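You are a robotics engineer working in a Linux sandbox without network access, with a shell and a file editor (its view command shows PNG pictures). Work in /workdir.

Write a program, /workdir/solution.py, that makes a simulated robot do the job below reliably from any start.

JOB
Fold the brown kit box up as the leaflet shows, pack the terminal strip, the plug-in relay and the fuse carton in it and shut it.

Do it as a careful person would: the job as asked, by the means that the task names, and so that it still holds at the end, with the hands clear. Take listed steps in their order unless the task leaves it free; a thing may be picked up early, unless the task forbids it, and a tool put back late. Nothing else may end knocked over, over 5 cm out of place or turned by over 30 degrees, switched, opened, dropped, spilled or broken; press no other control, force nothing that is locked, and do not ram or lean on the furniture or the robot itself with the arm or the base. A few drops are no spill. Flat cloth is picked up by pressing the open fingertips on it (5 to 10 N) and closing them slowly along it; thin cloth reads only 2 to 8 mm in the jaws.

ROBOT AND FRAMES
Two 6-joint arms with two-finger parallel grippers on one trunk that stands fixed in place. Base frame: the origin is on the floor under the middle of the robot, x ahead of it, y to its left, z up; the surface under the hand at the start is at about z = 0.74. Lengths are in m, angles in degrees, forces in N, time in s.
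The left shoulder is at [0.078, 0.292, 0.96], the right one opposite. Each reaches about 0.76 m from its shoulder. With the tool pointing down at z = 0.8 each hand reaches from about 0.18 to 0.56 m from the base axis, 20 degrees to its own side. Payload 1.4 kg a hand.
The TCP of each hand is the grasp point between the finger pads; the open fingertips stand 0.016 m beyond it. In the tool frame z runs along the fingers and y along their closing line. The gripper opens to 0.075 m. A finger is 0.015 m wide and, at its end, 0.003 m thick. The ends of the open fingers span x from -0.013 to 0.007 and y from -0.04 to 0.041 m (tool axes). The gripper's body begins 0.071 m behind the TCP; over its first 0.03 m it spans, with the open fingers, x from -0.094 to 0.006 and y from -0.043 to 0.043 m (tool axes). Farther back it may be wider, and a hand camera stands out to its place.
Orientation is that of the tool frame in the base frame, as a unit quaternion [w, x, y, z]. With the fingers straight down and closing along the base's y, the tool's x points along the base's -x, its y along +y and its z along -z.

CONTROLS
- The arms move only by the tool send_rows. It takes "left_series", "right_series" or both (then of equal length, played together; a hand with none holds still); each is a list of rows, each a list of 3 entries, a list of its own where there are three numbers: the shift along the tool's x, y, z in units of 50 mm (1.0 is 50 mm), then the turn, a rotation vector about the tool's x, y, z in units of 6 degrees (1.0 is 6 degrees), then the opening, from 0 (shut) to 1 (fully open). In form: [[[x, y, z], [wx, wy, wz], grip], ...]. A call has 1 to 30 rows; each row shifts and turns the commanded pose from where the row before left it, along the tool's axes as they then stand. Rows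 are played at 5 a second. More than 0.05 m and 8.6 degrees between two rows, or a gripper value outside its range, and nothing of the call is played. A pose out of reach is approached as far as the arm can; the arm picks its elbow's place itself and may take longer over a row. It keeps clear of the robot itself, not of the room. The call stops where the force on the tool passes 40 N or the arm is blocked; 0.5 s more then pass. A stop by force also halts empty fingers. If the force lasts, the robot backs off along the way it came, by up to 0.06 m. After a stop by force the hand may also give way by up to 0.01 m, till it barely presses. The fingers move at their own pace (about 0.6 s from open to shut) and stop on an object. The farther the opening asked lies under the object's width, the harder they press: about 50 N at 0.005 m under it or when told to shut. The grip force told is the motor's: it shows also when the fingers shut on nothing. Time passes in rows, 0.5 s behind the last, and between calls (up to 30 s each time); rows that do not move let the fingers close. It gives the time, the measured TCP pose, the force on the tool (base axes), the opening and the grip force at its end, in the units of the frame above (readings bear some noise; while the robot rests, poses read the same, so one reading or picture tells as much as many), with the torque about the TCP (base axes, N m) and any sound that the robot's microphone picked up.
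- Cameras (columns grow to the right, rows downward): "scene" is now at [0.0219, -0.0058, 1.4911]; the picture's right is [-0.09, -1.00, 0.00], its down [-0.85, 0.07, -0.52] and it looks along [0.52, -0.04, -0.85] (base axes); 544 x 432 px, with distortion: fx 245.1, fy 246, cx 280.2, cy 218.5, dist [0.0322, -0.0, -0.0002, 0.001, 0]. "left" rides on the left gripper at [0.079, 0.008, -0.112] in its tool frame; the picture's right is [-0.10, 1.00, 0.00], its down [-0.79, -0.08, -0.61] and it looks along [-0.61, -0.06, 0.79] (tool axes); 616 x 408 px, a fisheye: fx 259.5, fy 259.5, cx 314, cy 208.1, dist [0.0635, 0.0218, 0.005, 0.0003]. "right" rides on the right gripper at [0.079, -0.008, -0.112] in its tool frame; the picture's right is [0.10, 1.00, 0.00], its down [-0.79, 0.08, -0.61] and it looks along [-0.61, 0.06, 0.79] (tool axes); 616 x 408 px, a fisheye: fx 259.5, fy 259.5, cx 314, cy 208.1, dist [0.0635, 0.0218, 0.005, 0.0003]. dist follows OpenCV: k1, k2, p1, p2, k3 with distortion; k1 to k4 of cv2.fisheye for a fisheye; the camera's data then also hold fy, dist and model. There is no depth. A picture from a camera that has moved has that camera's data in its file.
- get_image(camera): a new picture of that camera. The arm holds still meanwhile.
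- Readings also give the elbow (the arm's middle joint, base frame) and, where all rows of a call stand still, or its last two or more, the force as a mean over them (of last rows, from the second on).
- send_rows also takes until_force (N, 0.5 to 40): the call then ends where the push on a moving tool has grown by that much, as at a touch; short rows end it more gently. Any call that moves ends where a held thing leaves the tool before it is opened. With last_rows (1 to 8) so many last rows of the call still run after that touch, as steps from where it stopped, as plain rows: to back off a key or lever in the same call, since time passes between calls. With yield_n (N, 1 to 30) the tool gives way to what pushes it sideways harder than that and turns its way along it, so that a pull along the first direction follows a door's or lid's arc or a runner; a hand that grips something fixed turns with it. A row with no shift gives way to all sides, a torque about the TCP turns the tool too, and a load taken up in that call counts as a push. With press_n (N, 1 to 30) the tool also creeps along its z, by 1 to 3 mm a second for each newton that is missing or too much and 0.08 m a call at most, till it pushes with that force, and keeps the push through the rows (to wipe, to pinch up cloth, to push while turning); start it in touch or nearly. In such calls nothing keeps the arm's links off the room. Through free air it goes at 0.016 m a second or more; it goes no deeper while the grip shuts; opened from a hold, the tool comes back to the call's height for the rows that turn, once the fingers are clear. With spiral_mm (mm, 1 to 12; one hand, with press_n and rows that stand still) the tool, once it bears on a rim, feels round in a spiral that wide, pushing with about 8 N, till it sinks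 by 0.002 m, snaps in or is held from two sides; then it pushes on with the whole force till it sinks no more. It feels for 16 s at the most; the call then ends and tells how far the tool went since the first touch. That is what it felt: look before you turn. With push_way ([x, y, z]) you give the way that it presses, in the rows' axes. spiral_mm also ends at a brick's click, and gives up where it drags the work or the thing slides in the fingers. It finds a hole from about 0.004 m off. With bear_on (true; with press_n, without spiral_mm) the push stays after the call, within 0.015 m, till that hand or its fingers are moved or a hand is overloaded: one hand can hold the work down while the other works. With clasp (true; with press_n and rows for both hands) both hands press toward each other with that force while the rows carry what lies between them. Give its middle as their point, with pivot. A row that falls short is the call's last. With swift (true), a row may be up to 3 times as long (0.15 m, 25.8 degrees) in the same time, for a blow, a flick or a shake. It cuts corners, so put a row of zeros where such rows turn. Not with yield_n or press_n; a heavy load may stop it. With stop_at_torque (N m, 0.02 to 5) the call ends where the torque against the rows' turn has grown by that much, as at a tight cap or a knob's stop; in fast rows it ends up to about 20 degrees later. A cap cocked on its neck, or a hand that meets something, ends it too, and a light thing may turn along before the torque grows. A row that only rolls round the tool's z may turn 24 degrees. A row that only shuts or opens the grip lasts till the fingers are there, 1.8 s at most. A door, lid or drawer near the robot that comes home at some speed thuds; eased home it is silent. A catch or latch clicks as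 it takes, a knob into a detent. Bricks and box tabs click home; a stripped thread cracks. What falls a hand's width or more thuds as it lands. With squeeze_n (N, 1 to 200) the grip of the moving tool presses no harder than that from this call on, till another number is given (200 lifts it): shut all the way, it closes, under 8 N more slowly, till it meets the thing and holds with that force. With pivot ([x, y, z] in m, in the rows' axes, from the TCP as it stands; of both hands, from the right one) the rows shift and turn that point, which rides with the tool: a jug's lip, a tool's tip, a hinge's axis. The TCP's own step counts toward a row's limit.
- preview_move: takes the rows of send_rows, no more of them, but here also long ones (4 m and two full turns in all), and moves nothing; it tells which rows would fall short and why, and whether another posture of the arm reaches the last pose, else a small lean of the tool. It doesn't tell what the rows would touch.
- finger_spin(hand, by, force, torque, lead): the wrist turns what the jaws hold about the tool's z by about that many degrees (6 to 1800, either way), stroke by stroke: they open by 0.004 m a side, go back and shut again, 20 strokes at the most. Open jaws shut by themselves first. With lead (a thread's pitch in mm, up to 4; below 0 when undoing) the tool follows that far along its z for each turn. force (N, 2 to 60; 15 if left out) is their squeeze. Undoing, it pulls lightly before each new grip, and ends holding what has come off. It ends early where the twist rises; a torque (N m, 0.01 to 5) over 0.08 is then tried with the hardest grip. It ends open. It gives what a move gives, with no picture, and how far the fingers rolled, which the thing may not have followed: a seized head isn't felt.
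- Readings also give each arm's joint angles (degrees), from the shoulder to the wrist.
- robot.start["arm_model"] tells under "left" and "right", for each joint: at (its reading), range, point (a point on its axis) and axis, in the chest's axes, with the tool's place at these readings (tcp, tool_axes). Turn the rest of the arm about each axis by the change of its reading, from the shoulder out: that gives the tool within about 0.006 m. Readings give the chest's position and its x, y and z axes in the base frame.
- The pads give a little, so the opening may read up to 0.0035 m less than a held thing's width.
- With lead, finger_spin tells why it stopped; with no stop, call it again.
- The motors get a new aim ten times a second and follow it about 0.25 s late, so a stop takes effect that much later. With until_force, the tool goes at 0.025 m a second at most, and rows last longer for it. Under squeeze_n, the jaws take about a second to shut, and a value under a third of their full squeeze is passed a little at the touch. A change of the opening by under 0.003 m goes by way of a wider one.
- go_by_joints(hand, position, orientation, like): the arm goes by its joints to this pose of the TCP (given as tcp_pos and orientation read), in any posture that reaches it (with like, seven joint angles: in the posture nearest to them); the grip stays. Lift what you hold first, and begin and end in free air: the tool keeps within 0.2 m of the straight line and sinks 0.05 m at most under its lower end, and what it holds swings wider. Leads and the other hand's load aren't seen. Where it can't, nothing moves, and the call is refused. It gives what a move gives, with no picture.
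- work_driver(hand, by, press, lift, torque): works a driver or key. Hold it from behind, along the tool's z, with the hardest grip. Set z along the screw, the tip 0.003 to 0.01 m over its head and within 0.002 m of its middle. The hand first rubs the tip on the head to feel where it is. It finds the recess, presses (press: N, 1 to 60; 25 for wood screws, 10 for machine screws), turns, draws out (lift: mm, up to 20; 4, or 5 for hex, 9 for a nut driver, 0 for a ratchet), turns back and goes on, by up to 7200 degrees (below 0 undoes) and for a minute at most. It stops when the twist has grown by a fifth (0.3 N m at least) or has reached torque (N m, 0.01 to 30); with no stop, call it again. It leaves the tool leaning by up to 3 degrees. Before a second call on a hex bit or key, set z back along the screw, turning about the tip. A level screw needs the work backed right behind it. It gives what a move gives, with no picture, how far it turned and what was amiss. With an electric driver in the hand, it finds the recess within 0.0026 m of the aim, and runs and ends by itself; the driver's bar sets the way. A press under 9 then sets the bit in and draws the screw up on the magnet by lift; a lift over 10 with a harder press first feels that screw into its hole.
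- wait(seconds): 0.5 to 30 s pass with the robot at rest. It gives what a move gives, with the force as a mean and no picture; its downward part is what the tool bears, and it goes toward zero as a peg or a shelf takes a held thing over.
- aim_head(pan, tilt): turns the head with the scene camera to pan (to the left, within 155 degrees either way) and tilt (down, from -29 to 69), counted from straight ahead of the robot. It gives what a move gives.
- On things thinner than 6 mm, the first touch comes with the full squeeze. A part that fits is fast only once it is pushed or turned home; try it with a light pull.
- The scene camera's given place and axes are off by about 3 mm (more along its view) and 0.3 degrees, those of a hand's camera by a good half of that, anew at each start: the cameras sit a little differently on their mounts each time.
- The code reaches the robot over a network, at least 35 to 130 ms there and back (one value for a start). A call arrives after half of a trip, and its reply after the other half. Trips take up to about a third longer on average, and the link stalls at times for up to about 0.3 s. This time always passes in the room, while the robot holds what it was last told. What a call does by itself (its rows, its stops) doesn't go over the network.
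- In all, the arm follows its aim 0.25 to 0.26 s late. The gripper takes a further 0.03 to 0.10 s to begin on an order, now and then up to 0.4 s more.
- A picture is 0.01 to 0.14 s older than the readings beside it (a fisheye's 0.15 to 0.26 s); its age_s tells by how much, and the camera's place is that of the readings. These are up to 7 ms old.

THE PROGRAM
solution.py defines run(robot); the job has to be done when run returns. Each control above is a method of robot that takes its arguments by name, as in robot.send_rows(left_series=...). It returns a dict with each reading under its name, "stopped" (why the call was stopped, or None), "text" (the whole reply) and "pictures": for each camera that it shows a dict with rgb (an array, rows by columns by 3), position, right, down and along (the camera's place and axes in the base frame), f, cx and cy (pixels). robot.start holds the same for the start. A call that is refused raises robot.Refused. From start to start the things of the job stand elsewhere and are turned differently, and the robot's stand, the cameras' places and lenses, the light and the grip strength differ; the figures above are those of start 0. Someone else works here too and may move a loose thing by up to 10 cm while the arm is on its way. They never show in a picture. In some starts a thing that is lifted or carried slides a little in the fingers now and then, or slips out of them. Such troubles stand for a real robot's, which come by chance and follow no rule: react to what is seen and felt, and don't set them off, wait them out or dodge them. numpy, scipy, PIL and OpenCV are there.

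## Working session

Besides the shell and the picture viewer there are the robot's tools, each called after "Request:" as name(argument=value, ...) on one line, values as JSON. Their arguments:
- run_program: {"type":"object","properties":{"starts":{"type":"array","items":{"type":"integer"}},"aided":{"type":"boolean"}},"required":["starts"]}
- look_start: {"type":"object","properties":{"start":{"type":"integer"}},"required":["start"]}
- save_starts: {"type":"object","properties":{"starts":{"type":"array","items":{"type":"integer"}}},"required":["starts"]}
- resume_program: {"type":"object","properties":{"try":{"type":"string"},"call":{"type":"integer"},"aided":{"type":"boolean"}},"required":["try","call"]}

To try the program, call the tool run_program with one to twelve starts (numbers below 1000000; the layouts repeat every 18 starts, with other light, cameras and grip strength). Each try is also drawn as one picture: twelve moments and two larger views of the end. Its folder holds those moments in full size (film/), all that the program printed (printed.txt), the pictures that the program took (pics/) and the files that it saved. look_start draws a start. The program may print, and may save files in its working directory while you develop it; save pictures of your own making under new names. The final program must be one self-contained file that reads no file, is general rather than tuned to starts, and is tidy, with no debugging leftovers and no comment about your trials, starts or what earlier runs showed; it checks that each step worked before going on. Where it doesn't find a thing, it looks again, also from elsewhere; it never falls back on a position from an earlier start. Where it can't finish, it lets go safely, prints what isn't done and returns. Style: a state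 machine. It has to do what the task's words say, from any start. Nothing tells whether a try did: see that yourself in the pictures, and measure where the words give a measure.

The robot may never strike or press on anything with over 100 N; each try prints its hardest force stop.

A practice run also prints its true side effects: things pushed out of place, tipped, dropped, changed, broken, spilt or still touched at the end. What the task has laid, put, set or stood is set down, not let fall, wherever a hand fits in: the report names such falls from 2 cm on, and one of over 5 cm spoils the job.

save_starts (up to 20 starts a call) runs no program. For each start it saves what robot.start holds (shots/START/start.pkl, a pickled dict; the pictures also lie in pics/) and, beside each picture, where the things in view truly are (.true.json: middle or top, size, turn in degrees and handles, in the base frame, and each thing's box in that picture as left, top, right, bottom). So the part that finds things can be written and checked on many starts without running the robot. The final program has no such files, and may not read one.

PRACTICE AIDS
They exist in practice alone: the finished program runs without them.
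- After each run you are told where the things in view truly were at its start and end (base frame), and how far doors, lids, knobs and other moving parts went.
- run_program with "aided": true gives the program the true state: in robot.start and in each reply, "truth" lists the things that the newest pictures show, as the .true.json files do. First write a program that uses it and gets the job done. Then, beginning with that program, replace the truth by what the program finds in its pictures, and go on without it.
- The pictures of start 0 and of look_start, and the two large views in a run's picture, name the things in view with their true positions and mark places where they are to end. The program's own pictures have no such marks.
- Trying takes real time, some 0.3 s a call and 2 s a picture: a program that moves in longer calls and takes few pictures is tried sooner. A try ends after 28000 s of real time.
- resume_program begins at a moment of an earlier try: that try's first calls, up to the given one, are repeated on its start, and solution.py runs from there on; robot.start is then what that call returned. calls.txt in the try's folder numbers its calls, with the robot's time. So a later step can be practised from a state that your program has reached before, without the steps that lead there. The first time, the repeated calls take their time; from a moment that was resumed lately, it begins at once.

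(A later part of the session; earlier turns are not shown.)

```bash
cd /workdir && cat src/job.py src/bench.py src/dev.py mk.sh
```

```text
# ---------------------------------------------------------------- the job

class Job:
    """The state machine. Each state does its step, checks it and names the next state. After a setback the hands
    withdraw, the box is found again, and the state is entered anew."""

    STEPS = {"survey": "finding the box and the parts", "clear": "clearing the work area", "sides": "raising the sides",
             "ears": "folding the ears in", "front": "raising and locking the front wall", "lid_creases": "creasing the wings and the flap",
             "back_wall": "raising the back wall", "pack": "packing the parts", "shut": "shutting the lid"}

    def __init__(self, robot):
        self.rig = Rig(robot)
        self.world = self.rig.world
        self.bench = self.folder = self.packer = self.closer = None

    def find_box(self, turns, shapes):
        """Find the box with the head camera. Gives the picture."""
        rig, world = self.rig, self.world
        for pan, tilt in ((0, 60), (15, 54), (-15, 66)):
            rig.note(rig.robot.aim_head(pan=pan, tilt=tilt))
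            picture = rig.picture("scene")
            view = rig.top_view("scene", picture, 0, 5)
            finds = [(*view.find_box(world.box(), {**world.angles(), **shape}, turns), shape) for shape in shapes]
            place, match, shape = max(finds, key=lambda find: find[1])
            if match > 0.4:
                world.assume(shape)
                world.reset(BOX, place, [6, 6, 4])
                world.track("scene", picture, rig.reply, (6, 4, 3, 3), list(shapes[-1]))
                return picture
        raise Setback("the box is nowhere to be seen")

    def survey(self):
        """Find the blank, the parts and the free table, and let each hand learn its errors from the blank."""
        rig, world = self.rig, self.world
        rig.retire(*HANDS)
        picture = self.find_box(range(0, 360, 5), [{}])
        tops, view = rig.top_view("scene", picture, PART_HEIGHT, 2.5), rig.top_view("scene", picture, 0, 5)
        parts = {name: tops.find_part(name) for name in PART_SIZE}
        loose = distance_to_blank(world.box(), view.places) < 15
        for part in parts.values():
            if part.fit:
                loose |= np.linalg.norm(view.places - part.place, axis=-1) < 65
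        self.bench = bench = Bench(rig, Table(view, loose))
        self.folder, self.packer, self.closer = Folder(bench), Packer(bench, parts), Closer(bench)
        for hand, v in ((bench.fore, -30), (bench.aft, 150)):
            for twist, height in ((0, 170), (40, 110), (-40, 110)):
                rig.travel(hand, rig.vantage(hand, apply(world.box(), (0, v, 0))[:2], height, twist))
                if world.track(hand, rig.picture(hand), rig.reply, (32, 24, 16, 12, 8, 5, 3, 3)) < 0.5:
                    raise Setback("a hand's camera does not find the blank")
            rig.retire(hand)
        return "clear"

    def clear(self):
        self.packer.clear()
        return "sides"

    def sides(self):
        self.folder.sides()
        return "ears"

    def ears(self):
        self.folder.ears(-1, 146, 70)
        self.folder.ears(1, 158, 80)
        return "front"

    def front(self):
        self.folder.front()
        return "lid_creases"

    def lid_creases(self):
        """The wings and the flap are creased while the lid still lies on the table."""
        self.folder.wings()
        self.folder.flap()
        self.folder.ears(1, 160, 87)
        return "back_wall"

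    def back_wall(self):
        self.closer.back_wall()
        return "pack"

    def pack(self):
        self.packer.pack()
        return "shut"

    def shut(self):
        self.closer.shut()
        return "done"

    def recover(self, state):
        """Find the box again, and measure the creases that the state was working on."""
        if state != "survey":
            self.find_box(range(-40, 41, 4), self.bench.shapes())
            self.bench.reassess()

    def run(self, state="survey"):
        setbacks, upset = Counter(), False
        while state != "done":
            try:
                if upset:
                    self.recover(state)
                state, upset = getattr(self, state)(), False
            except (Setback, self.rig.robot.Refused) as trouble:
                setbacks[state] += 1
                upset = True
                print(f"Setback while {self.STEPS[state]}: {trouble}")
                self.rig.withdraw()
                if setbacks[state] > 6 or self.rig.overdue():
                    left = list(self.STEPS)[list(self.STEPS).index(state):]
                    print("Not done:", "; ".join(self.STEPS[step] for step in left))
                    return
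        self.rig.retire(*HANDS)
        print("The box is folded, packed and shut.")


def run(robot):
    Job(robot).run()
# ---------------------------------------------------------------- poses and paths at the box

TIP_HALF = np.array([5.0, 3.0])
A, V = np.eye(2)
STATION_Y = 50.0
FAR_X, MIDDLE_X, CLAMP_X = 338.0, 380.0, 408.0  # how far off the box stands for the work on its different parts
Lookout = namedtuple("Lookout", "tip lean sideways", defaults=(20, False))  # a place from which a hand sees the box at a slant


def with_gap(key, gap):
    return key[0], gap, key[2]


def sweep(name, low, high, step=3):
    return [{name: angle} for angle in np.arange(low, high + 1, step)]


def moved(key, by):
    return shifted(key[0], by), key[1], key[2]


class Bench:
    """Hand paths in work coordinates: a toward the robot, v toward the lid, z up, from the middle of the box's floor.
    The fore hand is the one at the front wall's end of the blank, the aft hand the one at the lid's end."""

    def __init__(self, rig, table):
        self.rig, self.world, self.table = rig, rig.world, table
        self.near = 1 if self.world.box()[0, 0] < 0 else -1
        self.fore, self.aft = HANDS[::self.near]
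        self.own = {self.fore: -V, self.aft: V}
        self.mirror = np.array([self.near, 1, 1])
        self.outer_x = np.clip(table.near_edge + 130, CLAMP_X, 436)
        self.unchecked = None

    def station(self, x):
        """The box's place and yaw for work at this distance from the robot."""
        return np.array([x, STATION_Y * self.near, 90 + 90 * self.near])

    def key(self, tip, lean, camera, gap=0.0, finger=(0, 0), force=(0, 0, 0)):
        """A pose, gap and load. The hand leans by angles toward a and v and has its camera on the given side.
        `tip` is the lowest point of the fingertips' middle, or of the finger on the given side."""
        R = pointing(self.mirror[:2] * lean, self.mirror[:2] * camera)
        point = np.array([0, np.sign(R[:2, 1] @ (self.mirror[:2] * finger)) * gap / 2, FINGER_REACH])
        place = self.mirror * tip + Z * (abs(R[2, :2]) @ TIP_HALF) - R @ point
        box = self.world.box()
        return box @ frame(R, place), gap, load_at(box[:3, :3] @ (self.mirror * force), point)

    def path(self, hand, keys, pace):
        arm = self.rig.arms[hand]
        last, path = (arm.aim, arm.gap, arm.load), []
        for pose, gap, load in keys:
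            far = np.linalg.norm(apply(pose, load[3:]) - apply(last[0], load[3:])) / pace
            turned = np.linalg.norm(rotvec(last[0][:3, :3].T @ pose[:3, :3])) / min(7.0, 2 + pace / 2)
            count = int(np.ceil(max(far, turned, np.linalg.norm(load[:3] - last[2][:3]) / 6, 0.5)))
            for s in np.arange(1, count + 1) / count:
                path.append((blend(last[0], pose, s), last[1] + s * (gap - last[1]), last[2] + s * (load - last[2])))
            last = (pose, gap, load)
        return path

    def go(self, hand, *keys, pace=30.0, **options):
        if keys:
            self.rig.play({hand: self.path(hand, keys, pace)}, **options)

    def go_both(self, keys, pace=30.0, **options):
        self.rig.play({hand: self.path(hand, keys[hand], pace) for hand in keys}, **options)

    def lag(self, hand, way):
        """How far the fingertips are short of their aim along a way."""
        return self.rig.miss(hand) @ self.world.box()[:3, :3] @ (self.mirror * way)

    def insist(self, hand, key, way, force, gain, most, within):
        """Push harder along a way until the fingertips are at their aim. Gives the force that it took."""
        for _ in range(6):
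            lag = self.lag(hand, way)
            if lag < within or force >= most:
                break
            force = min(force + gain * lag, most)
            self.go(hand, key(force), rest=1)
        return force

    def standby(self, hand, v=None, gap=FULL_GAP):
        """A key above the hand's own end of the blank."""
        raised = hand == self.aft and self.world.angle("back") > 15
        v = (-150 if hand == self.fore else 340 if raised else 270) if v is None else v
        return self.key((0, v, 170 if raised else 110), 15 * self.own[hand], self.own[hand], gap)

    def stand_by(self, *hands):
        self.rig.play({hand: self.rig.route(hand, [self.standby(hand)[0]], FULL_GAP) for hand in hands or HANDS})

    def look(self, hand, **options):
        """Bring a hand to rest and fit the box to its picture."""
        self.rig.settle(hand, **options)
        self.world.loosen(1, 0.4)
        if self.world.track(hand, self.rig.picture(hand), self.rig.reply) < 0.3:
            raise Setback("the box is not where it was")

    def find_again(self, hand, skip=(), slack=9):
        """After a touch that may have moved the box, and turned the creases to skip. Gives the view."""
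        world, picture = self.world, self.rig.picture(hand)
        world.loosen(slack, slack / 3)
        if world.track(hand, picture, self.rig.reply, (24, 16, 10, 6, 4, 3, 3), skip) < 0.3:
            raise Setback("the box is not where it was")
        return BoxView(picture, inverse(world.box()) @ world.eye(hand, picture, self.rig.reply), world.angles())

    def gauge(self, hand, lookout, *searches):
        """Measure creases from where the hand is and from a lookout. Each search is a list of guesses for some angles."""
        names = [name for guesses in searches for name in guesses[0]]
        views = [self.find_again(hand, names)]
        if lookout:
            camera = A if lookout.sideways else self.own[hand]
            self.rig.travel(hand, self.key(lookout.tip, lookout.lean * self.own[hand], camera)[0], gap=0)
            views.append(self.find_again(hand, names, 2))
        for guesses in searches:
            self.world.measure(views, guesses)

    @contextmanager
    def checked(self, *gauging):
        """Round a touch that may turn creases: they are gauged after it, or after the setback that cuts it short."""
        self.unchecked = gauging
        yield
        self.gauge(*gauging)
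        self.unchecked = None

    def shapes(self):
        """What the box may look like now: as last seen, or with a few guesses for the creases that are still to be gauged."""
        guesses = self.unchecked[2] if self.unchecked else []
        return [{}] + guesses[::1 + len(guesses) // 12]

    def reassess(self):
        self.stand_by()
        self.gauge(*self.unchecked or (self.fore, None))
        self.unchecked = None

    def pin_for(self, hand, end):
        """A place on the card and a side for the camera, at which a hand can take the box from where it is to an end pose."""
        move, own = end @ inverse(self.world.box()), self.own[hand]

        def ease(pin):
            poses = [self.key((*pin[0], z), 12 * own, pin[1])[0] for z in (0, 90)]
            return min(12, *[self.rig.ease(hand, T @ pose) for T in (np.eye(4), move) for pose in poses])

        rows = (222, 260) if hand == self.aft else (-20, -105) if self.world.angle("front") < 3 else (-20,)
        return max([((a, v), unit(side * A + own)) for a in (0, 40, -40, 70) for v in rows for side in (0.7, 0.2, 1.5, -0.4)], key=ease)

    def shift(self, goal):
        """Slide the box to a place and yaw under the shut fingers of both hands."""
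        end = frame(turn(Z, goal[2]), (*goal[:2], TABLE_Z))
        pins = {hand: self.pin_for(hand, end) for hand in HANDS}

        def keys(box, *heights, force=0):
            move = box @ inverse(self.world.box())
            drag = lambda at: unit(apply(end, self.mirror * [*at, 0]) - apply(self.world.box(), self.mirror * [*at, 0]))
            return {hand: [(move @ self.key((*at, z), 12 * self.own[hand], camera)[0], 0, load_at(force * (0.5 * drag(at) - Z)))
                           for z in heights] for hand, (at, camera) in pins.items()}

        self.rig.play({hand: self.rig.route(hand, [above[0][0]], 0) for hand, above in keys(self.world.box(), 90).items()})
        self.find_again(self.aft)
        self.look(self.fore)
        start = self.world.box()
        self.go_both(keys(start, 10))
        self.go_both(keys(start, 2), pace=4)
        self.go_both(keys(blend(start, end, 0.03), CARD, force=6), pace=4)
        steps = [keys(blend(start, end, s), CARD, force=6) for s in (0.25, 0.5, 0.75, 1)]
        self.go_both({hand: [step[hand][0] for step in steps] for hand in HANDS}, pace=8)
        self.go_both(keys(end, CARD, 90))
        self.world.reset(BOX, goal, [6, 6, 3])
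        self.stand_by()
        self.find_again(self.fore)

    def take_station(self, x):
        """Slide the box to where the work at hand is in reach. It trails the fingers, so they aim beyond."""
        goal = self.station(x)
        for attempt in attempts(6, "the box does not slide to its place"):
            off = self.world.x[BOX] - goal
            off[2] = wrap(off[2])
            if (abs(off - [4 * np.sign(x - MIDDLE_X), 0, 0]) < np.multiply([14, 24, 5.5], max(1, attempt / 2))).all():
                break
            self.shift(goal - np.clip(0.3 * (1 + attempt) * off, [-7, -10, -7], [7, 10, 7]))


class Hinge:
    """Keys for a hand whose jaws lie across a crease: x runs from the crease inward, and a positive lean is inward.
    The tilt is along the crease, toward the camera's side."""

    def __init__(self, bench, origin, inward, camera, tilt=0):
        self.bench, self.origin, self.inward, self.camera, self.tilt = bench, np.array(origin), inward, camera, tilt

    def key(self, side, x, z, lean, gap, push=0.0, lift=0.0):
        along = np.degrees(np.arctan2(sind(self.tilt), cosd(self.tilt) * cosd(lean)))
        return self.bench.key((*(self.origin + x * self.inward), z), lean * self.inward + along * self.camera,
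                              self.camera, gap, side * self.inward, (*(push * self.inward), lift))

    def outer(self, *place):
        return self.key(-1, *place)

    def inner(self, *place):
        return self.key(1, *place)


class Hold:
    """One hand pressed down on the box, which it keeps in place while the other works."""

    def __init__(self, bench, hand, tip, lean, camera, weight, gap=0.0, rise=None):
        self.bench, self.hand = bench, hand
        key = lambda up, force=0: bench.key(tip + up * Z, lean, camera, gap, force=-force * Z)
        bench.go(hand, key(rise or 90 - tip[2]))
        bench.look(hand)
        bench.go(hand, key(7), pace=20)
        bench.rig.settle(hand)
        self.key = key(0, weight)
        bench.go(hand, key(-0.5), self.key, pace=3.5)

    def brace(self, push):
        """Push along v as well, against what the other hand does."""
        pose, gap, load = self.key
        self.bench.go(self.hand, (pose, gap, load + load_at(push * self.bench.world.box()[:3, 1], np.zeros(3))))

    def lift(self, height=90):
        pose, gap, _ = self.key
        self.bench.go(self.hand, (pose, gap, NO_LOAD), (shifted(pose, height * Z), gap, NO_LOAD))


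class FrontHold(Hold):
    """The fore hand holds the front wall down, low enough for the lid to swing over it."""

    def __init__(self, bench, weight=12):
        bench.go(bench.fore, bench.key((20, -110, 120), -20 * V, unit(A + V), 50))
        super().__init__(bench, bench.fore, (20, -72, 50), -30 * V, V, weight, gap=50, rise=35)

    def leave(self):
        key = lambda v, z: self.bench.key((20, v, z), -30 * V, V, 50)
        self.lift(1)
        self.bench.go(self.hand, key(-80, 62), key(-125, 75), self.bench.key((20, -160, 130), -25 * V, unit(2 * A + V), 60), pace=15)


# ---- development helpers (not part of the final program)
import pickle, time, base64, zlib, traceback
np.set_printoptions(suppress=True, linewidth=200, precision=1)
TN = {"front": "front wall", "top": "wall top", "inner": "inner wall", "back": "back wall", "lid": "lid", "flap": "lid flap"}
for s_, w_ in ((1, "right"), (-1, "left")):
    TN.update({("side", s_): w_ + " side", ("front ear", s_): w_ + " front ear", ("back ear", s_): w_ + " back ear", ("wing", s_): w_ + " lid wing"})
SH = {n: (n if isinstance(n, str) else ''.join(w[0] for w in n[0].split()) + ('+' if n[1] > 0 else '-')) for n in TN}
FIX = False
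D = type("D", (), dict(gauge=None, job=None, state=None, n=0, t=0, truth=None, pics=0, data=None, told={}, checks={}, samples=[], out=None, t0=time.time()))
_print = print


def print(*a):
    if D.out is None: D.out = open("log.txt", "w")
    _print(*a, file=D.out); D.out.flush()
    if str(a[0]).startswith(("Setback", "Not done", "The ", "Trace")): _print(f"#{D.n}", *a)


class Spy:
    def __init__(self, robot):
        self.r, self.start, self.Refused = robot, robot.start, robot.Refused

    def __getattr__(self, name):
        def call(**k):
            out = getattr(self.r, name)(**k)
            D.n += 1; D.t = out.get("time", D.t)
            if name == "get_image":
                D.pics += 1; D.truth = out.get("truth"); D.data = out["pictures"][k["camera"]]
            if out.get("stopped"): print("   !! call", D.n, "stopped", out["stopped"])
            if out.get("heard"): print("   !! call", D.n, "heard", out["heard"])
            if "out of reach" in out.get("text", ""): print("   !! call", D.n, [l for l in out["text"].split("\n") if "out of reach" in l][0][:220])
            return out
        return call


def true_state():
    T = {t["name"]: t for t in D.truth or []}
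    return T.get("brown kit box"), {n: T["brown kit box " + m]["now"] for n, m in TN.items() if "brown kit box " + m in T}, T


def compare(world):
    b, a, _ = true_state()
    if not b: return f"box {world.x[BOX]} " + ' '.join(f"{SH[n]} {v:.0f}" for n, v in world.angles().items() if abs(v - D.told.get(n, 0)) > 1.5 and not D.told.update({n: v}))
    e = world.x[BOX] - [b["centre"][0] * 1000, b["centre"][1] * 1000, b["yaw"]]; e[2] = wrap(e[2])
    out = f"box {b['centre'][0] * 1000:.0f},{b['centre'][1] * 1000:.0f},{b['yaw']:.0f} err {e}"
    for n, v in a.items():
        if abs(v - D.told.get(n, 0)) > 1.5 or abs(v - world.angle(n)) > 2.5:
            out += f" {SH[n]} {v:.0f}({world.angle(n) - v:+.0f}){'!!' if abs(v - world.angle(n)) > 5 else ''}"; D.told[n] = v
    return out


def where(label, *hands):
    b = D.job.bench; rig = b.rig; B = rig.world.box()
    for h in hands:
        tip = rig.arms[h].load[3:] if rig.arms[h].load[3:].any() else TIP
        at = apply(inverse(B) @ rig.tool(h), tip) * b.mirror; aim = apply(inverse(B) @ rig.arms[h].aim, tip) * b.mirror
        print(f"  #{D.n} {label} {h[0]} tip", at, "off", at - aim, "gap", round(rig.gap(h), 1), "q", np.round(rig.joints(h)).astype(int))


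def snap(cam, label=""):
    D.job.rig.robot.get_image(camera=cam); b, a, _ = true_state()
    print(f"  #{D.n} snap {label} p{D.pics}", b and (b["centre"][:2], b["yaw"]), {SH[n]: round(v) for n, v in a.items() if abs(v - D.told.get(n, 0)) > 1.5})
    D.told.update(a)


def checkpoint():
    j = D.job; rig = j.rig
    if not j.bench: return
    D.checks[D.n] = pickle.dumps(dict(n=D.n, state=D.state, x=j.world.x, cov=j.world.cov, arms={h: a.__dict__ for h, a in rig.arms.items()}, clicks=rig.clicks, told=D.told,
                                      parts={n: tuple(p) for n, p in j.packer.parts.items()}, near=j.bench.near))
    D.checks["table"] = j.bench.table.__dict__
    D.checks["start"] = dict({k: v for k, v in rig.robot.start.items() if k not in ("pictures", "truth")},
                             pictures={h: dict(rig.robot.start["pictures"][h], rgb=np.zeros((9, 9, 3), np.uint8)) for h in HANDS})
    pickle.dump(D.checks, open("checks.pkl", "wb"))


def brief(a):
    if isinstance(a, (float, np.floating)): return f"{a:.0f}"
    if isinstance(a, np.ndarray): return str(np.round(a)) if a.size < 4 else ''
    if isinstance(a, dict): return ','.join(SH.get(k, k) for k in a)
    return str(a) if isinstance(a, (str, int, tuple)) else ''


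def watch(cls, name, before=None, after=None):
    f = getattr(cls, name)

    def g(self, *a, **k):
        if before: before(self, name, a, k)
        try: return f(self, *a, **k)
        finally:
            if after: after(self, name, a, k)
    setattr(cls, name, g)


def enter(self, name, a, k):
    if isinstance(self, Job): D.state = name
    checkpoint(); print(f"{'==' if isinstance(self, Job) else '>'} #{D.n} t{D.t:.0f} r{time.time() - D.t0:.0f} {name}", *map(brief, a))


def remember(self, name, a, k):
    D.before = (self.world.x.copy(), self.world.cov.copy())


def looked(self, name, a, k):
    w = self.world
    D.samples.append(dict(name=name, a=a, k=k, x=D.before[0], cov=D.before[1], after=w.x.copy(), n=D.n, pic=D.pics, truth=D.truth, near=self.near,
                          data={k: v for k, v in D.data.items() if k != "rgb"}, reply={k: v for k, v in self.rig.reply.items() if k not in ("pictures", "truth", "text")}))
    if D.gauge is None: print(f"  #{D.n} p{D.pics} {name} {a[0][0]} {D.share:.2f}", compare(w))


def gauged(self, name, a, k):
    w = self.world; views = D.samples[D.gauge:]; D.gauge = None
    if views: views[-1].update(gauge=a, views=len(views), result=w.x.copy())
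    print(f"  #{D.n} p{D.pics} gauge {a[0][0]} {D.share:.2f}", compare(w))
    if FIX:
        for n, v in true_state()[1].items():
            if abs(v - w.angle(n)) > FIX: w.expect(n, v, 0.5); print("   FIXED", SH[n])


def sighted(self, name, a, k):
    part = a[1] if name == "sight" else a[0]; p = self.parts[part]; t = true_state()[2].get(part)
    print(f"  #{D.n} p{D.pics} {name} {part} fit {p.fit:.2f}", p.place, p.yaw, *([f"true {np.array(t['centre']) * 1000} {t['yaw']} tilt {t['tilt']}"] if t else []))


_track = World.track


def track(self, *a, **k):
    D.share = _track(self, *a, **k)
    if D.state == "survey" or a[0] == "scene": print(f"  #{D.n} p{D.pics} track {a[0]} {D.share:.2f}", compare(self))
    return D.share


World.track = track
D.calls = []
_note = Rig.note


def note(self, reply):
    _note(self, reply)
    T = {t["name"]: t for t in reply.get("truth") or []}
    import sys
    f, names = sys._getframe(1), []
    while f and len(names) < 4:
        names += [f.f_code.co_name] * (f.f_code.co_name not in ("g", "play", "<lambda>", "go", "go_both")); f = f.f_back
    rec = dict(n=D.n, t=D.t, where=names, box=self.world.box(), near=D.job.bench and D.job.bench.near,
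               true={SH[n]: T["brown kit box " + m]["now"] for n, m in TN.items() if "brown kit box " + m in T}, tbox=T.get("brown kit box"), stop=reply.get("stopped"), heard=reply.get("heard"))
    for h, a in self.arms.items():
        rec[h] = dict(aim=a.aim, load=a.load, gapcmd=a.gap, way=a.way.copy(), drag=a.drag.copy(), tool=self.tool(h), gap=self.gap(h), force=reply[h + "_force"],
                      grip=reply[h + "_gripper_force"], q=self.joints(h), qaim=self.joints_for(h, a.aim), qcmd=self.world.chains[h].solve(a.command)[0])
    D.calls.append(rec)


Rig.note = note
for n_ in list(Job.STEPS) + ["recover"]: watch(Job, n_, enter if n_ != "recover" else None)
for c_, names_ in ((Folder, "prise clamp stroke ear raise_front roll_front lock_front"), (Bench, "shift"), (Packer, "take park insert"),
                   (Closer, "scoop swing_over poise tuck press_flush")):
    for n_ in names_.split(): watch(c_, n_, enter)
for n_ in ("look", "find_again"): watch(Bench, n_, remember, looked)
watch(Bench, "gauge", lambda self, *a: setattr(D, "gauge", len(D.samples)), gauged)
for n_ in ("sight", "search"): watch(Packer, n_, None, sighted)


def begin(robot):
    spy = Spy(robot)
    if "RESUME" not in globals():
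        D.job = Job(spy); return "survey"
    c, table, spy.start = pickle.loads(zlib.decompress(base64.b64decode(RESUME))); c = pickle.loads(c)
    D.job = j = Job(spy); D.n, D.told, D.state = c["n"], c["told"], c["state"]
    j.world.x, j.world.cov, j.rig.clicks = c["x"], c["cov"], c["clicks"]
    for h, a in c["arms"].items(): j.rig.arms[h].__dict__.update(a)
    t = Table.__new__(Table); t.__dict__.update(table); j.bench = b = Bench(j.rig, t)
    j.folder, j.packer, j.closer = Folder(b), Packer(b, {n: Sighting(*p) for n, p in c["parts"].items()}), Closer(b)
    j.rig.reply = robot.start if "left_tcp_pos" in robot.start else spy.wait(seconds=0.5)
    return c["state"]


def stop_at(name):
    setattr(Job, name, lambda self: (enter(self, name, (), {}), "done")[1])


def main(job, state):
    job.run(state)


def run(robot):
    try:
        state = begin(robot); main(D.job, state)
    except Exception:
        print(traceback.format_exc()[-1200:])
    for s in D.samples:
        if "gauge" in s: s["gauge"] = (s["gauge"][0], None, *s["gauge"][2:])
    pickle.dump(D.samples, open("samples.pkl", "wb")); pickle.dump(D.calls, open("calls.pkl", "wb"))
    print(f"end #{D.n} t{D.t:.0f} r{time.time() - D.t0:.0f} cpu {time.process_time():.0f}")
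#!/bin/bash
# ./mk.sh final | ./mk.sh ex/x.py [RUN CALL]
cd /workdir; (cd src; cat head.py geom.py kin.py model.py camera.py track0.py world.py find.py rig.py bench.py fold.py pack.py close.py job.py) > solution.py
[ "$1" != final ] && cat src/dev.py $1 >> solution.py
if [ -n "$2" ]; then python3 - "$2" "$3" <<'Q'
import sys,glob,pickle,base64,zlib,os
d=sorted(glob.glob('runs/'+sys.argv[1]+'*'))[-1];C=pickle.load(open(d+'/checks.pkl','rb'));c=C[int(sys.argv[2])]
open('solution.py','a').write('\nRESUME=%r\n'%(base64.b64encode(zlib.compress(pickle.dumps((c,C['table'],C['start'])))).decode()))
print('resume',os.path.basename(d),'call',sys.argv[2],pickle.loads(c)['state'])
Q
fi
python3 -c "import ast;ast.parse(open('solution.py').read())"
```

```bash
cd /workdir && cat src/rig.py src/world.py
```

```text
# ---------------------------------------------------------------- moving the arms

STIFFNESS = np.radians([80, 80, 80, 10, 10, 10])  # N m a degree, for each joint
NO_LOAD = np.zeros(6)
MOST_GIVE = 76.0  # a command that leads the tool by much more counts as a blocked arm
PATIENCE = 2700.0  # seconds after which the job is given up
TIP = FINGER_REACH * Z
HAND_BALLS = np.array([(-37, 0, -62, 76), (90, 0, -120, 28), (-44, 0, -166, 40)])  # middles and radii, in the tool frame


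class Setback(Exception):
    """A step did not go as planned."""


def attempts(count, trouble):
    """Rounds for a loop that is left as soon as its step has worked."""
    yield from range(count)
    raise Setback(trouble)


def load_at(force, tip=TIP):
    """A force (base axes) that the hand exerts at a point of the tool."""
    return np.r_[force, tip]


def row_count(start, end):
    step = inverse(start) @ end
    return int(1 + max(np.linalg.norm(step[:3, 3]) / 49, np.linalg.norm(rotvec(step[:3, :3])) / 8.5))


def rows_between(start, end, gap, count):
    steps = [inverse(blend(start, end, i / count)) @ blend(start, end, (i + 1) / count) for i in range(count)]
    return [[(step[:3, 3] / 50).tolist(), (rotvec(step[:3, :3]) / 6).tolist(), float(np.clip(gap / FULL_GAP, 0, 1))] for step in steps]


class Arm:
    """What has been asked of one arm, and how far its joints trail their command either way."""

    def __init__(self, pose):
        self.command, self.aim, self.gap, self.load = pose, pose, FULL_GAP, NO_LOAD
        self.jaws, self.way, self.adrift = FULL_GAP, np.zeros(6), False
        self.drag = np.array([0.35, 0.65, 0.5, 0.5, 0.45, 0.42]) * [[1], [1]]


class Rig:
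    """The robot, driven in true poses of the base frame, with the joints' give and friction allowed for.
    A path is a list of keys, and a key is a pose, a gap and a load."""

    def __init__(self, robot):
        self.robot, self.reply = robot, robot.start
        self.world = World(robot.start)
        self.arms = {hand: Arm(read_pose(robot.start, hand)) for hand in HANDS}
        self.clicks = 0

    def tool(self, hand):
        return self.world.tool(hand, self.reply)

    def gap(self, hand):
        return 1000 * self.reply[hand + "_finger_gap"]

    def joints(self, hand):
        return self.world.chains[hand].solve(read_pose(self.reply, hand))[0]

    def joints_for(self, hand, pose, load=NO_LOAD):
        """The joint readings at which the tool truly has this pose."""
        return self.world.chains[hand].reach(pose, self.world.offset(hand), load[3:])

    def ease(self, hand, pose):
        """The least room that a pose leaves: to a joint's limit, to the stretched arm and to the trunk."""
        q, room = self.world.chains[hand].solve(pose, self.world.offset(hand))
        balls = apply(pose, HAND_BALLS[:, :3])
        trunk = np.hypot(np.maximum(balls[:, 0] - TRUNK_FRONT, 0), np.maximum(balls[:, 2] - TRUNK_TOP, 0)) - HAND_BALLS[:, 3]
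        return min(room, q[2] - 35, trunk.min() / 2)

    def commands(self, hand, path):
        """The commanded poses and openings that take a hand along a path."""
        arm, chain = self.arms[hand], self.world.chains[hand]
        commands, last = [], self.joints(hand)
        for pose, gap, load in path:
            q = self.joints_for(hand, pose, load)
            moves = abs(q - last) > 0.08
            arm.way, last = np.where(moves, np.sign(q - last), arm.way), np.where(moves, q, last)
            points, axes, tool = chain.links(q)
            give = np.cross(axes, apply(tool, load[3:]) - points) @ load[:3] / 1000 / STIFFNESS
            give /= max(1, np.linalg.norm(chain.links(q + give)[2][:3, 3] - tool[:3, 3]) / MOST_GIVE)
            q = np.clip(q + give + np.where(arm.way > 0, arm.drag[0], -arm.drag[1]), *(chain.limits + [0.5, -0.5]).T)
            # The gripper opens on its way to a change of under 3 mm, so none is asked of it.
            gap = path[-1][1] if abs(gap - path[-1][1]) <= 3.2 else gap
            arm.jaws = gap if abs(gap - arm.jaws) > 3.2 or gap in (0, FULL_GAP) else arm.jaws
            commands.append((chain.links(q)[2], arm.jaws))
        arm.aim, arm.gap, arm.load = path[-1]
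        return commands

    def note(self, reply):
        self.reply = reply
        self.clicks += str(reply.get("heard")).count("click")

    def astray(self, hand, path):
        """Whether a hand that should have met nothing on its path is far from its command."""
        off = np.linalg.norm((read_pose(self.reply, hand) - self.arms[hand].command)[:3, 3])
        return off > 40 and not any(load[:3].any() for _, _, load in path)

    def anchor(self):
        """A stop leaves the arms' commands known only to some degrees. Set them anew, once the hands are in free air."""
        if any(arm.load[:3].any() for arm in self.arms.values()):
            return
        for hand, arm in self.arms.items():
            if arm.adrift and self.tool(hand)[2, 3] > TABLE_Z + 95:
                arm.adrift, (x, y, z, w) = False, Rotation.from_matrix(arm.command[:3, :3]).as_quat()
                with suppress(self.robot.Refused):
                    self.note(self.robot.go_by_joints(hand=hand, position=(arm.command[:3, 3] / 1000).tolist(), orientation=[w, x, y, z],
                                                      like=list(self.reply[hand + "_joint angles"])))

    def play(self, paths, rest=0, carrying=False, **options):
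        """Move hands along their paths together. Card that shifts in the jaws ends a call, which is then taken up again."""
        self.anchor()
        commands = {hand: self.commands(hand, path) for hand, path in paths.items()}
        count, done = max(map(len, commands.values())) + rest, 0
        while done < count:
            series, reached = {hand + "_series": [] for hand in commands}, []
            while done < count and len(reached) < 26:
                goals = {hand: commands[hand][min(done, len(commands[hand]) - 1)] for hand in commands}
                parts = max(row_count(self.arms[hand].command, goals[hand][0]) for hand in commands)
                for hand, (pose, gap) in goals.items():
                    series[hand + "_series"] += rows_between(self.arms[hand].command, pose, gap, parts)
                    self.arms[hand].command = pose
                done += 1
                reached += [done] * parts
            self.note(self.robot.send_rows(**series, **options))
            stop = self.reply["stopped"]
            if stop or "out of reach" in self.reply["text"] or any(self.astray(hand, paths[hand]) for hand in paths):
                # A stop takes the command of either arm back to where that arm is, so a hand that holds has to press anew.
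                for hand in HANDS if stop else paths:
                    commands.setdefault(hand, [(self.arms[hand].command, self.arms[hand].jaws)])
                    self.arms[hand].command, self.arms[hand].adrift = read_pose(self.reply, hand), True
                row = re.search(r"row (\d+).*held thing left", stop or "")
                if carrying or not row:
                    for hand in commands:
                        self.arms[hand].aim, self.arms[hand].load = self.tool(hand), NO_LOAD
                    raise Setback(stop or "a pose is out of reach")
                done = min(reached[min(int(row[1]), len(reached)) - 1], count - 1)

    def route(self, hand, poses, gap, pace=40.0):
        """A path through free air: the fingertips go straight, and the wrist turns within its limits."""
        chain, last, path = self.world.chains[hand], self.arms[hand].aim, []
        for pose in poses:
            q0, q1, a, b = chain.solve(last)[0], chain.solve(pose)[0], apply(last, TIP), apply(pose, TIP)
            count = int(1 + max(np.linalg.norm(b - a) / pace, abs(q1 - q0)[4:].max() / 7, np.linalg.norm(pose[:3, 2] - last[:3, 2]) / 0.1))
            for s in np.arange(1, count + 1) / count:
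                R = chain.links(q0 + s * (q1 - q0))[2][:3, :3]
                path.append((frame(R, a + s * (b - a) - R @ TIP), gap, NO_LOAD))
            last = pose
        return path

    def travel(self, hand, *poses, gap=None, pace=40.0, **options):
        self.play({hand: self.route(hand, poses, self.arms[hand].gap if gap is None else gap, pace)}, **options)

    def vantage(self, hand, place, distance, twist=0):
        """A pose that points at a place on the table from a distance, and leans toward the shoulder as far as the reach asks."""
        toward = self.world.chains[hand].column[:2] - place
        facing = turn(Z, np.degrees(np.arctan2(toward[1], toward[0])))
        turns = [facing @ pointing((lean, 0), heading(twist)) for lean in range(0, 61, 6)]
        return max((frame(R, [*place, TABLE_Z] - R @ (TIP + distance * Z)) for R in turns), key=lambda pose: min(self.ease(hand, pose), 12))

    def retire(self, *hands):
        """Take hands up and aside, out of the head camera's view."""
        paths = {}
        for hand in hands:
            aim, rest = self.arms[hand].aim, self.vantage(hand, np.array([290, 400 * self.world.chains[hand].side]), 240)
            raised = blend(aim, shifted(aim, (rest[2, 3] - aim[2, 3]) * Z), 0.5)
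            if np.linalg.norm(aim - rest) > 1:
                paths[hand] = self.route(hand, [raised, rest] if self.ease(hand, raised) > 5 else [rest], FULL_GAP, 45)
        if paths:
            self.play(paths)

    def withdraw(self):
        """Stop pressing, let go, and draw both hands back along their fingers and away."""
        for stage in range(4):
            for hand in HANDS:
                tool, gap = self.tool(hand), min(self.gap(hand) + 25, FULL_GAP) if stage == 0 and self.gap(hand) > 1.5 else self.gap(hand)
                self.arms[hand].aim = tool
                try:
                    if stage == 0:
                        self.play({hand: [(tool, gap, NO_LOAD)]}, rest=3, squeeze_n=50)
                    elif stage == 3:
                        self.retire(hand)
                    elif tool[2, 3] < TABLE_Z + 200:
                        self.travel(hand, shifted(tool, 70 * (Z if stage == 2 else -tool[:3, 2])), gap=gap, pace=15)
                except (Setback, self.robot.Refused) as trouble:
                    print(f"The {hand} hand is hindered: {trouble}")

    def miss(self, hand):
        """How far the fingertips are from their aim."""
        return apply(self.arms[hand].aim, TIP) - apply(self.tool(hand), TIP)

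    def settle(self, hand, **options):
        """In free air, work off what friction leaves between the tool and its aim, and learn that friction."""
        arm = self.arms[hand]
        for _ in range(4):
            if np.linalg.norm(self.miss(hand)) < 1.2:
                break
            short = (self.joints_for(hand, arm.aim, arm.load) - self.joints(hand)) * arm.way
            if abs(short).max() < 3:
                arm.drag = np.clip(arm.drag + 0.5 * short * [arm.way > 0, arm.way < 0], 0.1, 1.6)
            self.play({hand: [(arm.aim, arm.gap, arm.load)]}, rest=1, **options)

    def wait(self, seconds):
        self.note(self.robot.wait(seconds=seconds))

    def overdue(self):
        return self.reply["time"] > PATIENCE

    def picture(self, camera):
        """A new picture, taken at rest, with the arms in it marked."""
        if self.overdue():
            raise Setback("the time is up")
        self.wait(0.5)
        picture = Picture(self.robot.get_image(camera=camera)["pictures"][camera])
        self.world.hide_arms(camera, picture, self.reply)
        return picture

    def top_view(self, camera, picture, *grid):
        return TopView(picture, self.world.eye(camera, picture, self.reply), *grid)


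# ---------------------------------------------------------------- what is known of the box, the arms and the cameras

TABLE_Z = 740.0
HANDS = ("left", "right")
BOX, HEAD = slice(0, 3), slice(3, 9)
OFFSET = {"left": slice(9, 15), "right": slice(15, 21)}
PLAY = {"left": slice(21, 27), "right": slice(27, 33)}
MOUNT = {"left": slice(33, 36), "right": slice(36, 39)}
CREASE = {name: 39 + i for i, name in enumerate(CREASES)}
PLAY_SPREAD = np.array([0.25, 0.2, 0.3, 0.35, 0.3, 0.3])


class World:
    """A Kalman filter over the box's place, its crease angles and the errors of the arms and cameras."""

    def __init__(self, start):
        self.chains = {hand: Chain(start, hand) for hand in HANDS}
        self.mounts = {hand: inverse(read_pose(start, hand)) @ Picture(start["pictures"][hand]).pose for hand in HANDS}
        self.x = np.zeros(39 + len(CREASES))
        spread = np.full(len(self.x), 0.05)
        spread[HEAD] = [0.3, 0.3, 0.3, 4, 4, 5]
        for hand in HANDS:
            spread[OFFSET[hand]] = [0.8, 1.0, 1.5, 2.5, 2.5, 2.5]
            spread[PLAY[hand]] = PLAY_SPREAD
            spread[MOUNT[hand]] = [1.0, 1.0, 0.5]
        self.cov = np.diag(spread ** 2)

    def reset(self, index, value, spread):
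        self.x[index] = value
        self.cov[index, :] = self.cov[:, index] = 0
        k = np.arange(len(self.x))[index]
        self.cov[k, k] = np.square(spread)

    def loosen(self, shift, yaw):
        """Allow for the box having moved."""
        self.cov[BOX, BOX] += np.diag(np.square([shift, shift, yaw]))

    def expect(self, name, angle, spread=0.05):
        self.reset(CREASE[name], angle, spread)

    def assume(self, angles, spread=0.05):
        for name, angle in angles.items():
            self.expect(name, angle, spread)

    def angle(self, name):
        return self.x[CREASE[name]]

    def angles(self, x=None):
        return {name: (self.x if x is None else x)[i] for name, i in CREASE.items()}

    def box(self, x=None):
        a, b, yaw = (self.x if x is None else x)[BOX]
        return frame(turn(Z, yaw), (a, b, TABLE_Z))

    def offset(self, hand, x=None):
        """How far an arm's joints truly stand from their readings."""
        x = self.x if x is None else x
        return x[OFFSET[hand]] + x[PLAY[hand]]

    def error(self, hand, q, x=None):
        """The rigid map from the pose that is read at joint angles q to the true pose."""
        chain = self.chains[hand]
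        return chain.links(q + self.offset(hand, x))[2] @ inverse(chain.links(q)[2])

    def tool(self, hand, reply, x=None):
        return self.error(hand, np.array(reply[hand + "_joint angles"])[JOINTS], x) @ read_pose(reply, hand)

    def eye(self, camera, picture, reply, x=None):
        """A camera's true pose in the base frame."""
        x = self.x if x is None else x
        if camera == "scene":
            return picture.pose @ frame(from_rotvec(x[HEAD][:3]), x[HEAD][3:])
        q = np.array(reply[camera + "_joint angles"])[JOINTS]
        return self.error(camera, q, x) @ shifted(picture.pose, read_pose(reply, camera)[:3, :3] @ x[MOUNT[camera]])

    def hide_arms(self, camera, picture, reply):
        eye = self.eye(camera, picture, reply)
        blot(picture, eye, [TRUNK], 1)
        for hand in HANDS:
            parts = hand_parts(1000 * reply[hand + "_finger_gap"])
            if hand == camera:
                blot(picture, self.mounts[hand], parts, 4)
                continue
            tool = self.tool(hand, reply)
            joints = self.chains[hand].links(np.array(reply[hand + "_joint angles"])[JOINTS])[0]
            cube = box_points(*[(-30, 30)] * 3)
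            parts = [apply(tool, part) for part in parts + CAMERA_PARTS]
            parts += [np.vstack([a + cube, b + cube]) for a, b in zip(joints[1:4], joints[2:5])]
            blot(picture, eye, parts, 3)

    def measure(self, views, guesses):
        """Set some creases to the guess that the views bear out best, and refine it."""
        support = lambda guess: sum(view.support({**self.angles(), **guess}) for view in views)
        best = max(guesses, key=support)
        for span in (6, 2) if len(best) > 1 else (3,):
            for name in list(best):
                best = max(({**best, name: best[name] + span * step} for step in sorted(np.linspace(-1, 1, 9), key=abs)), key=support)
        self.assume(best, 0.8)

    def track(self, camera, picture, reply, reaches=(12, 8, 5, 3, 3), skip=()):
        """Fit the state to a picture's edges, but for the panels that ride on the creases to skip.
        Gives the share of the model's edges that it found."""
        if camera != "scene":
            self.reset(PLAY[camera], 0, PLAY_SPREAD)
        own = [HEAD] if camera == "scene" else [OFFSET[camera], PLAY[camera], MOUNT[camera]]
        rigid = np.concatenate([np.arange(len(self.x))[s] for s in [BOX] + own])
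        prior = np.linalg.inv(self.cov)
        x = self.x.copy()
        for reach in reaches:
            eye = inverse(self.box(x)) @ self.eye(camera, picture, reply, x)
            edges = visible_edges(picture, eye, self.angles(x))
            normals, offsets, strengths, seen = find_edges(picture, eye, edges, reach)
            seen &= ~riding(skip)[EDGE_PANEL[edges["k"]]]
            k = seen & (strengths > 6)
            points, offsets, panel = edges["points"][k], offsets[k], EDGE_PANEL[edges["k"][k]]
            local = apply(inverse(eye), points)
            slope = np.stack([np.sum((picture.pixels(local + 0.1 * a) - picture.pixels(local)) * normals[k], 1) * 10 for a in np.eye(3)], 1)
            J = np.zeros((len(points), len(x)))
            for i in rigid:
                y = x.copy()
                y[i] += 0.01
                moved = apply(inverse(self.eye(camera, picture, reply, y)) @ self.box(y), points)
                J[:, i] = np.sum((moved - local) * slope, 1) * 100
            for name, i in CREASE.items():
                parent, (u, v), axis, _ = PANELS[name]
                F = edges["frames"][parent]
                motion = np.radians(np.cross(F[:3, :3] @ axis, points - apply(F, [u, v, CARD / 2]))) @ eye[:3, :3]
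                J[:, i] = np.sum(motion * slope, 1) * CARRIES[name][panel]
            step = np.zeros(len(x))
            for _ in range(6):
                misses = offsets - J @ step
                weights = 1 / (1 + (4 * misses / reach) ** 2) / (0.5 * reach) ** 2
                information = J.T @ (J * weights[:, None]) + prior
                step = np.linalg.solve(information, J.T @ (weights * offsets) + prior @ (self.x - x))
            x += step
        self.x, self.cov = x, np.linalg.inv(information)
        return np.sum(abs(misses) < 1.2) / max(seen.sum(), 1)
```

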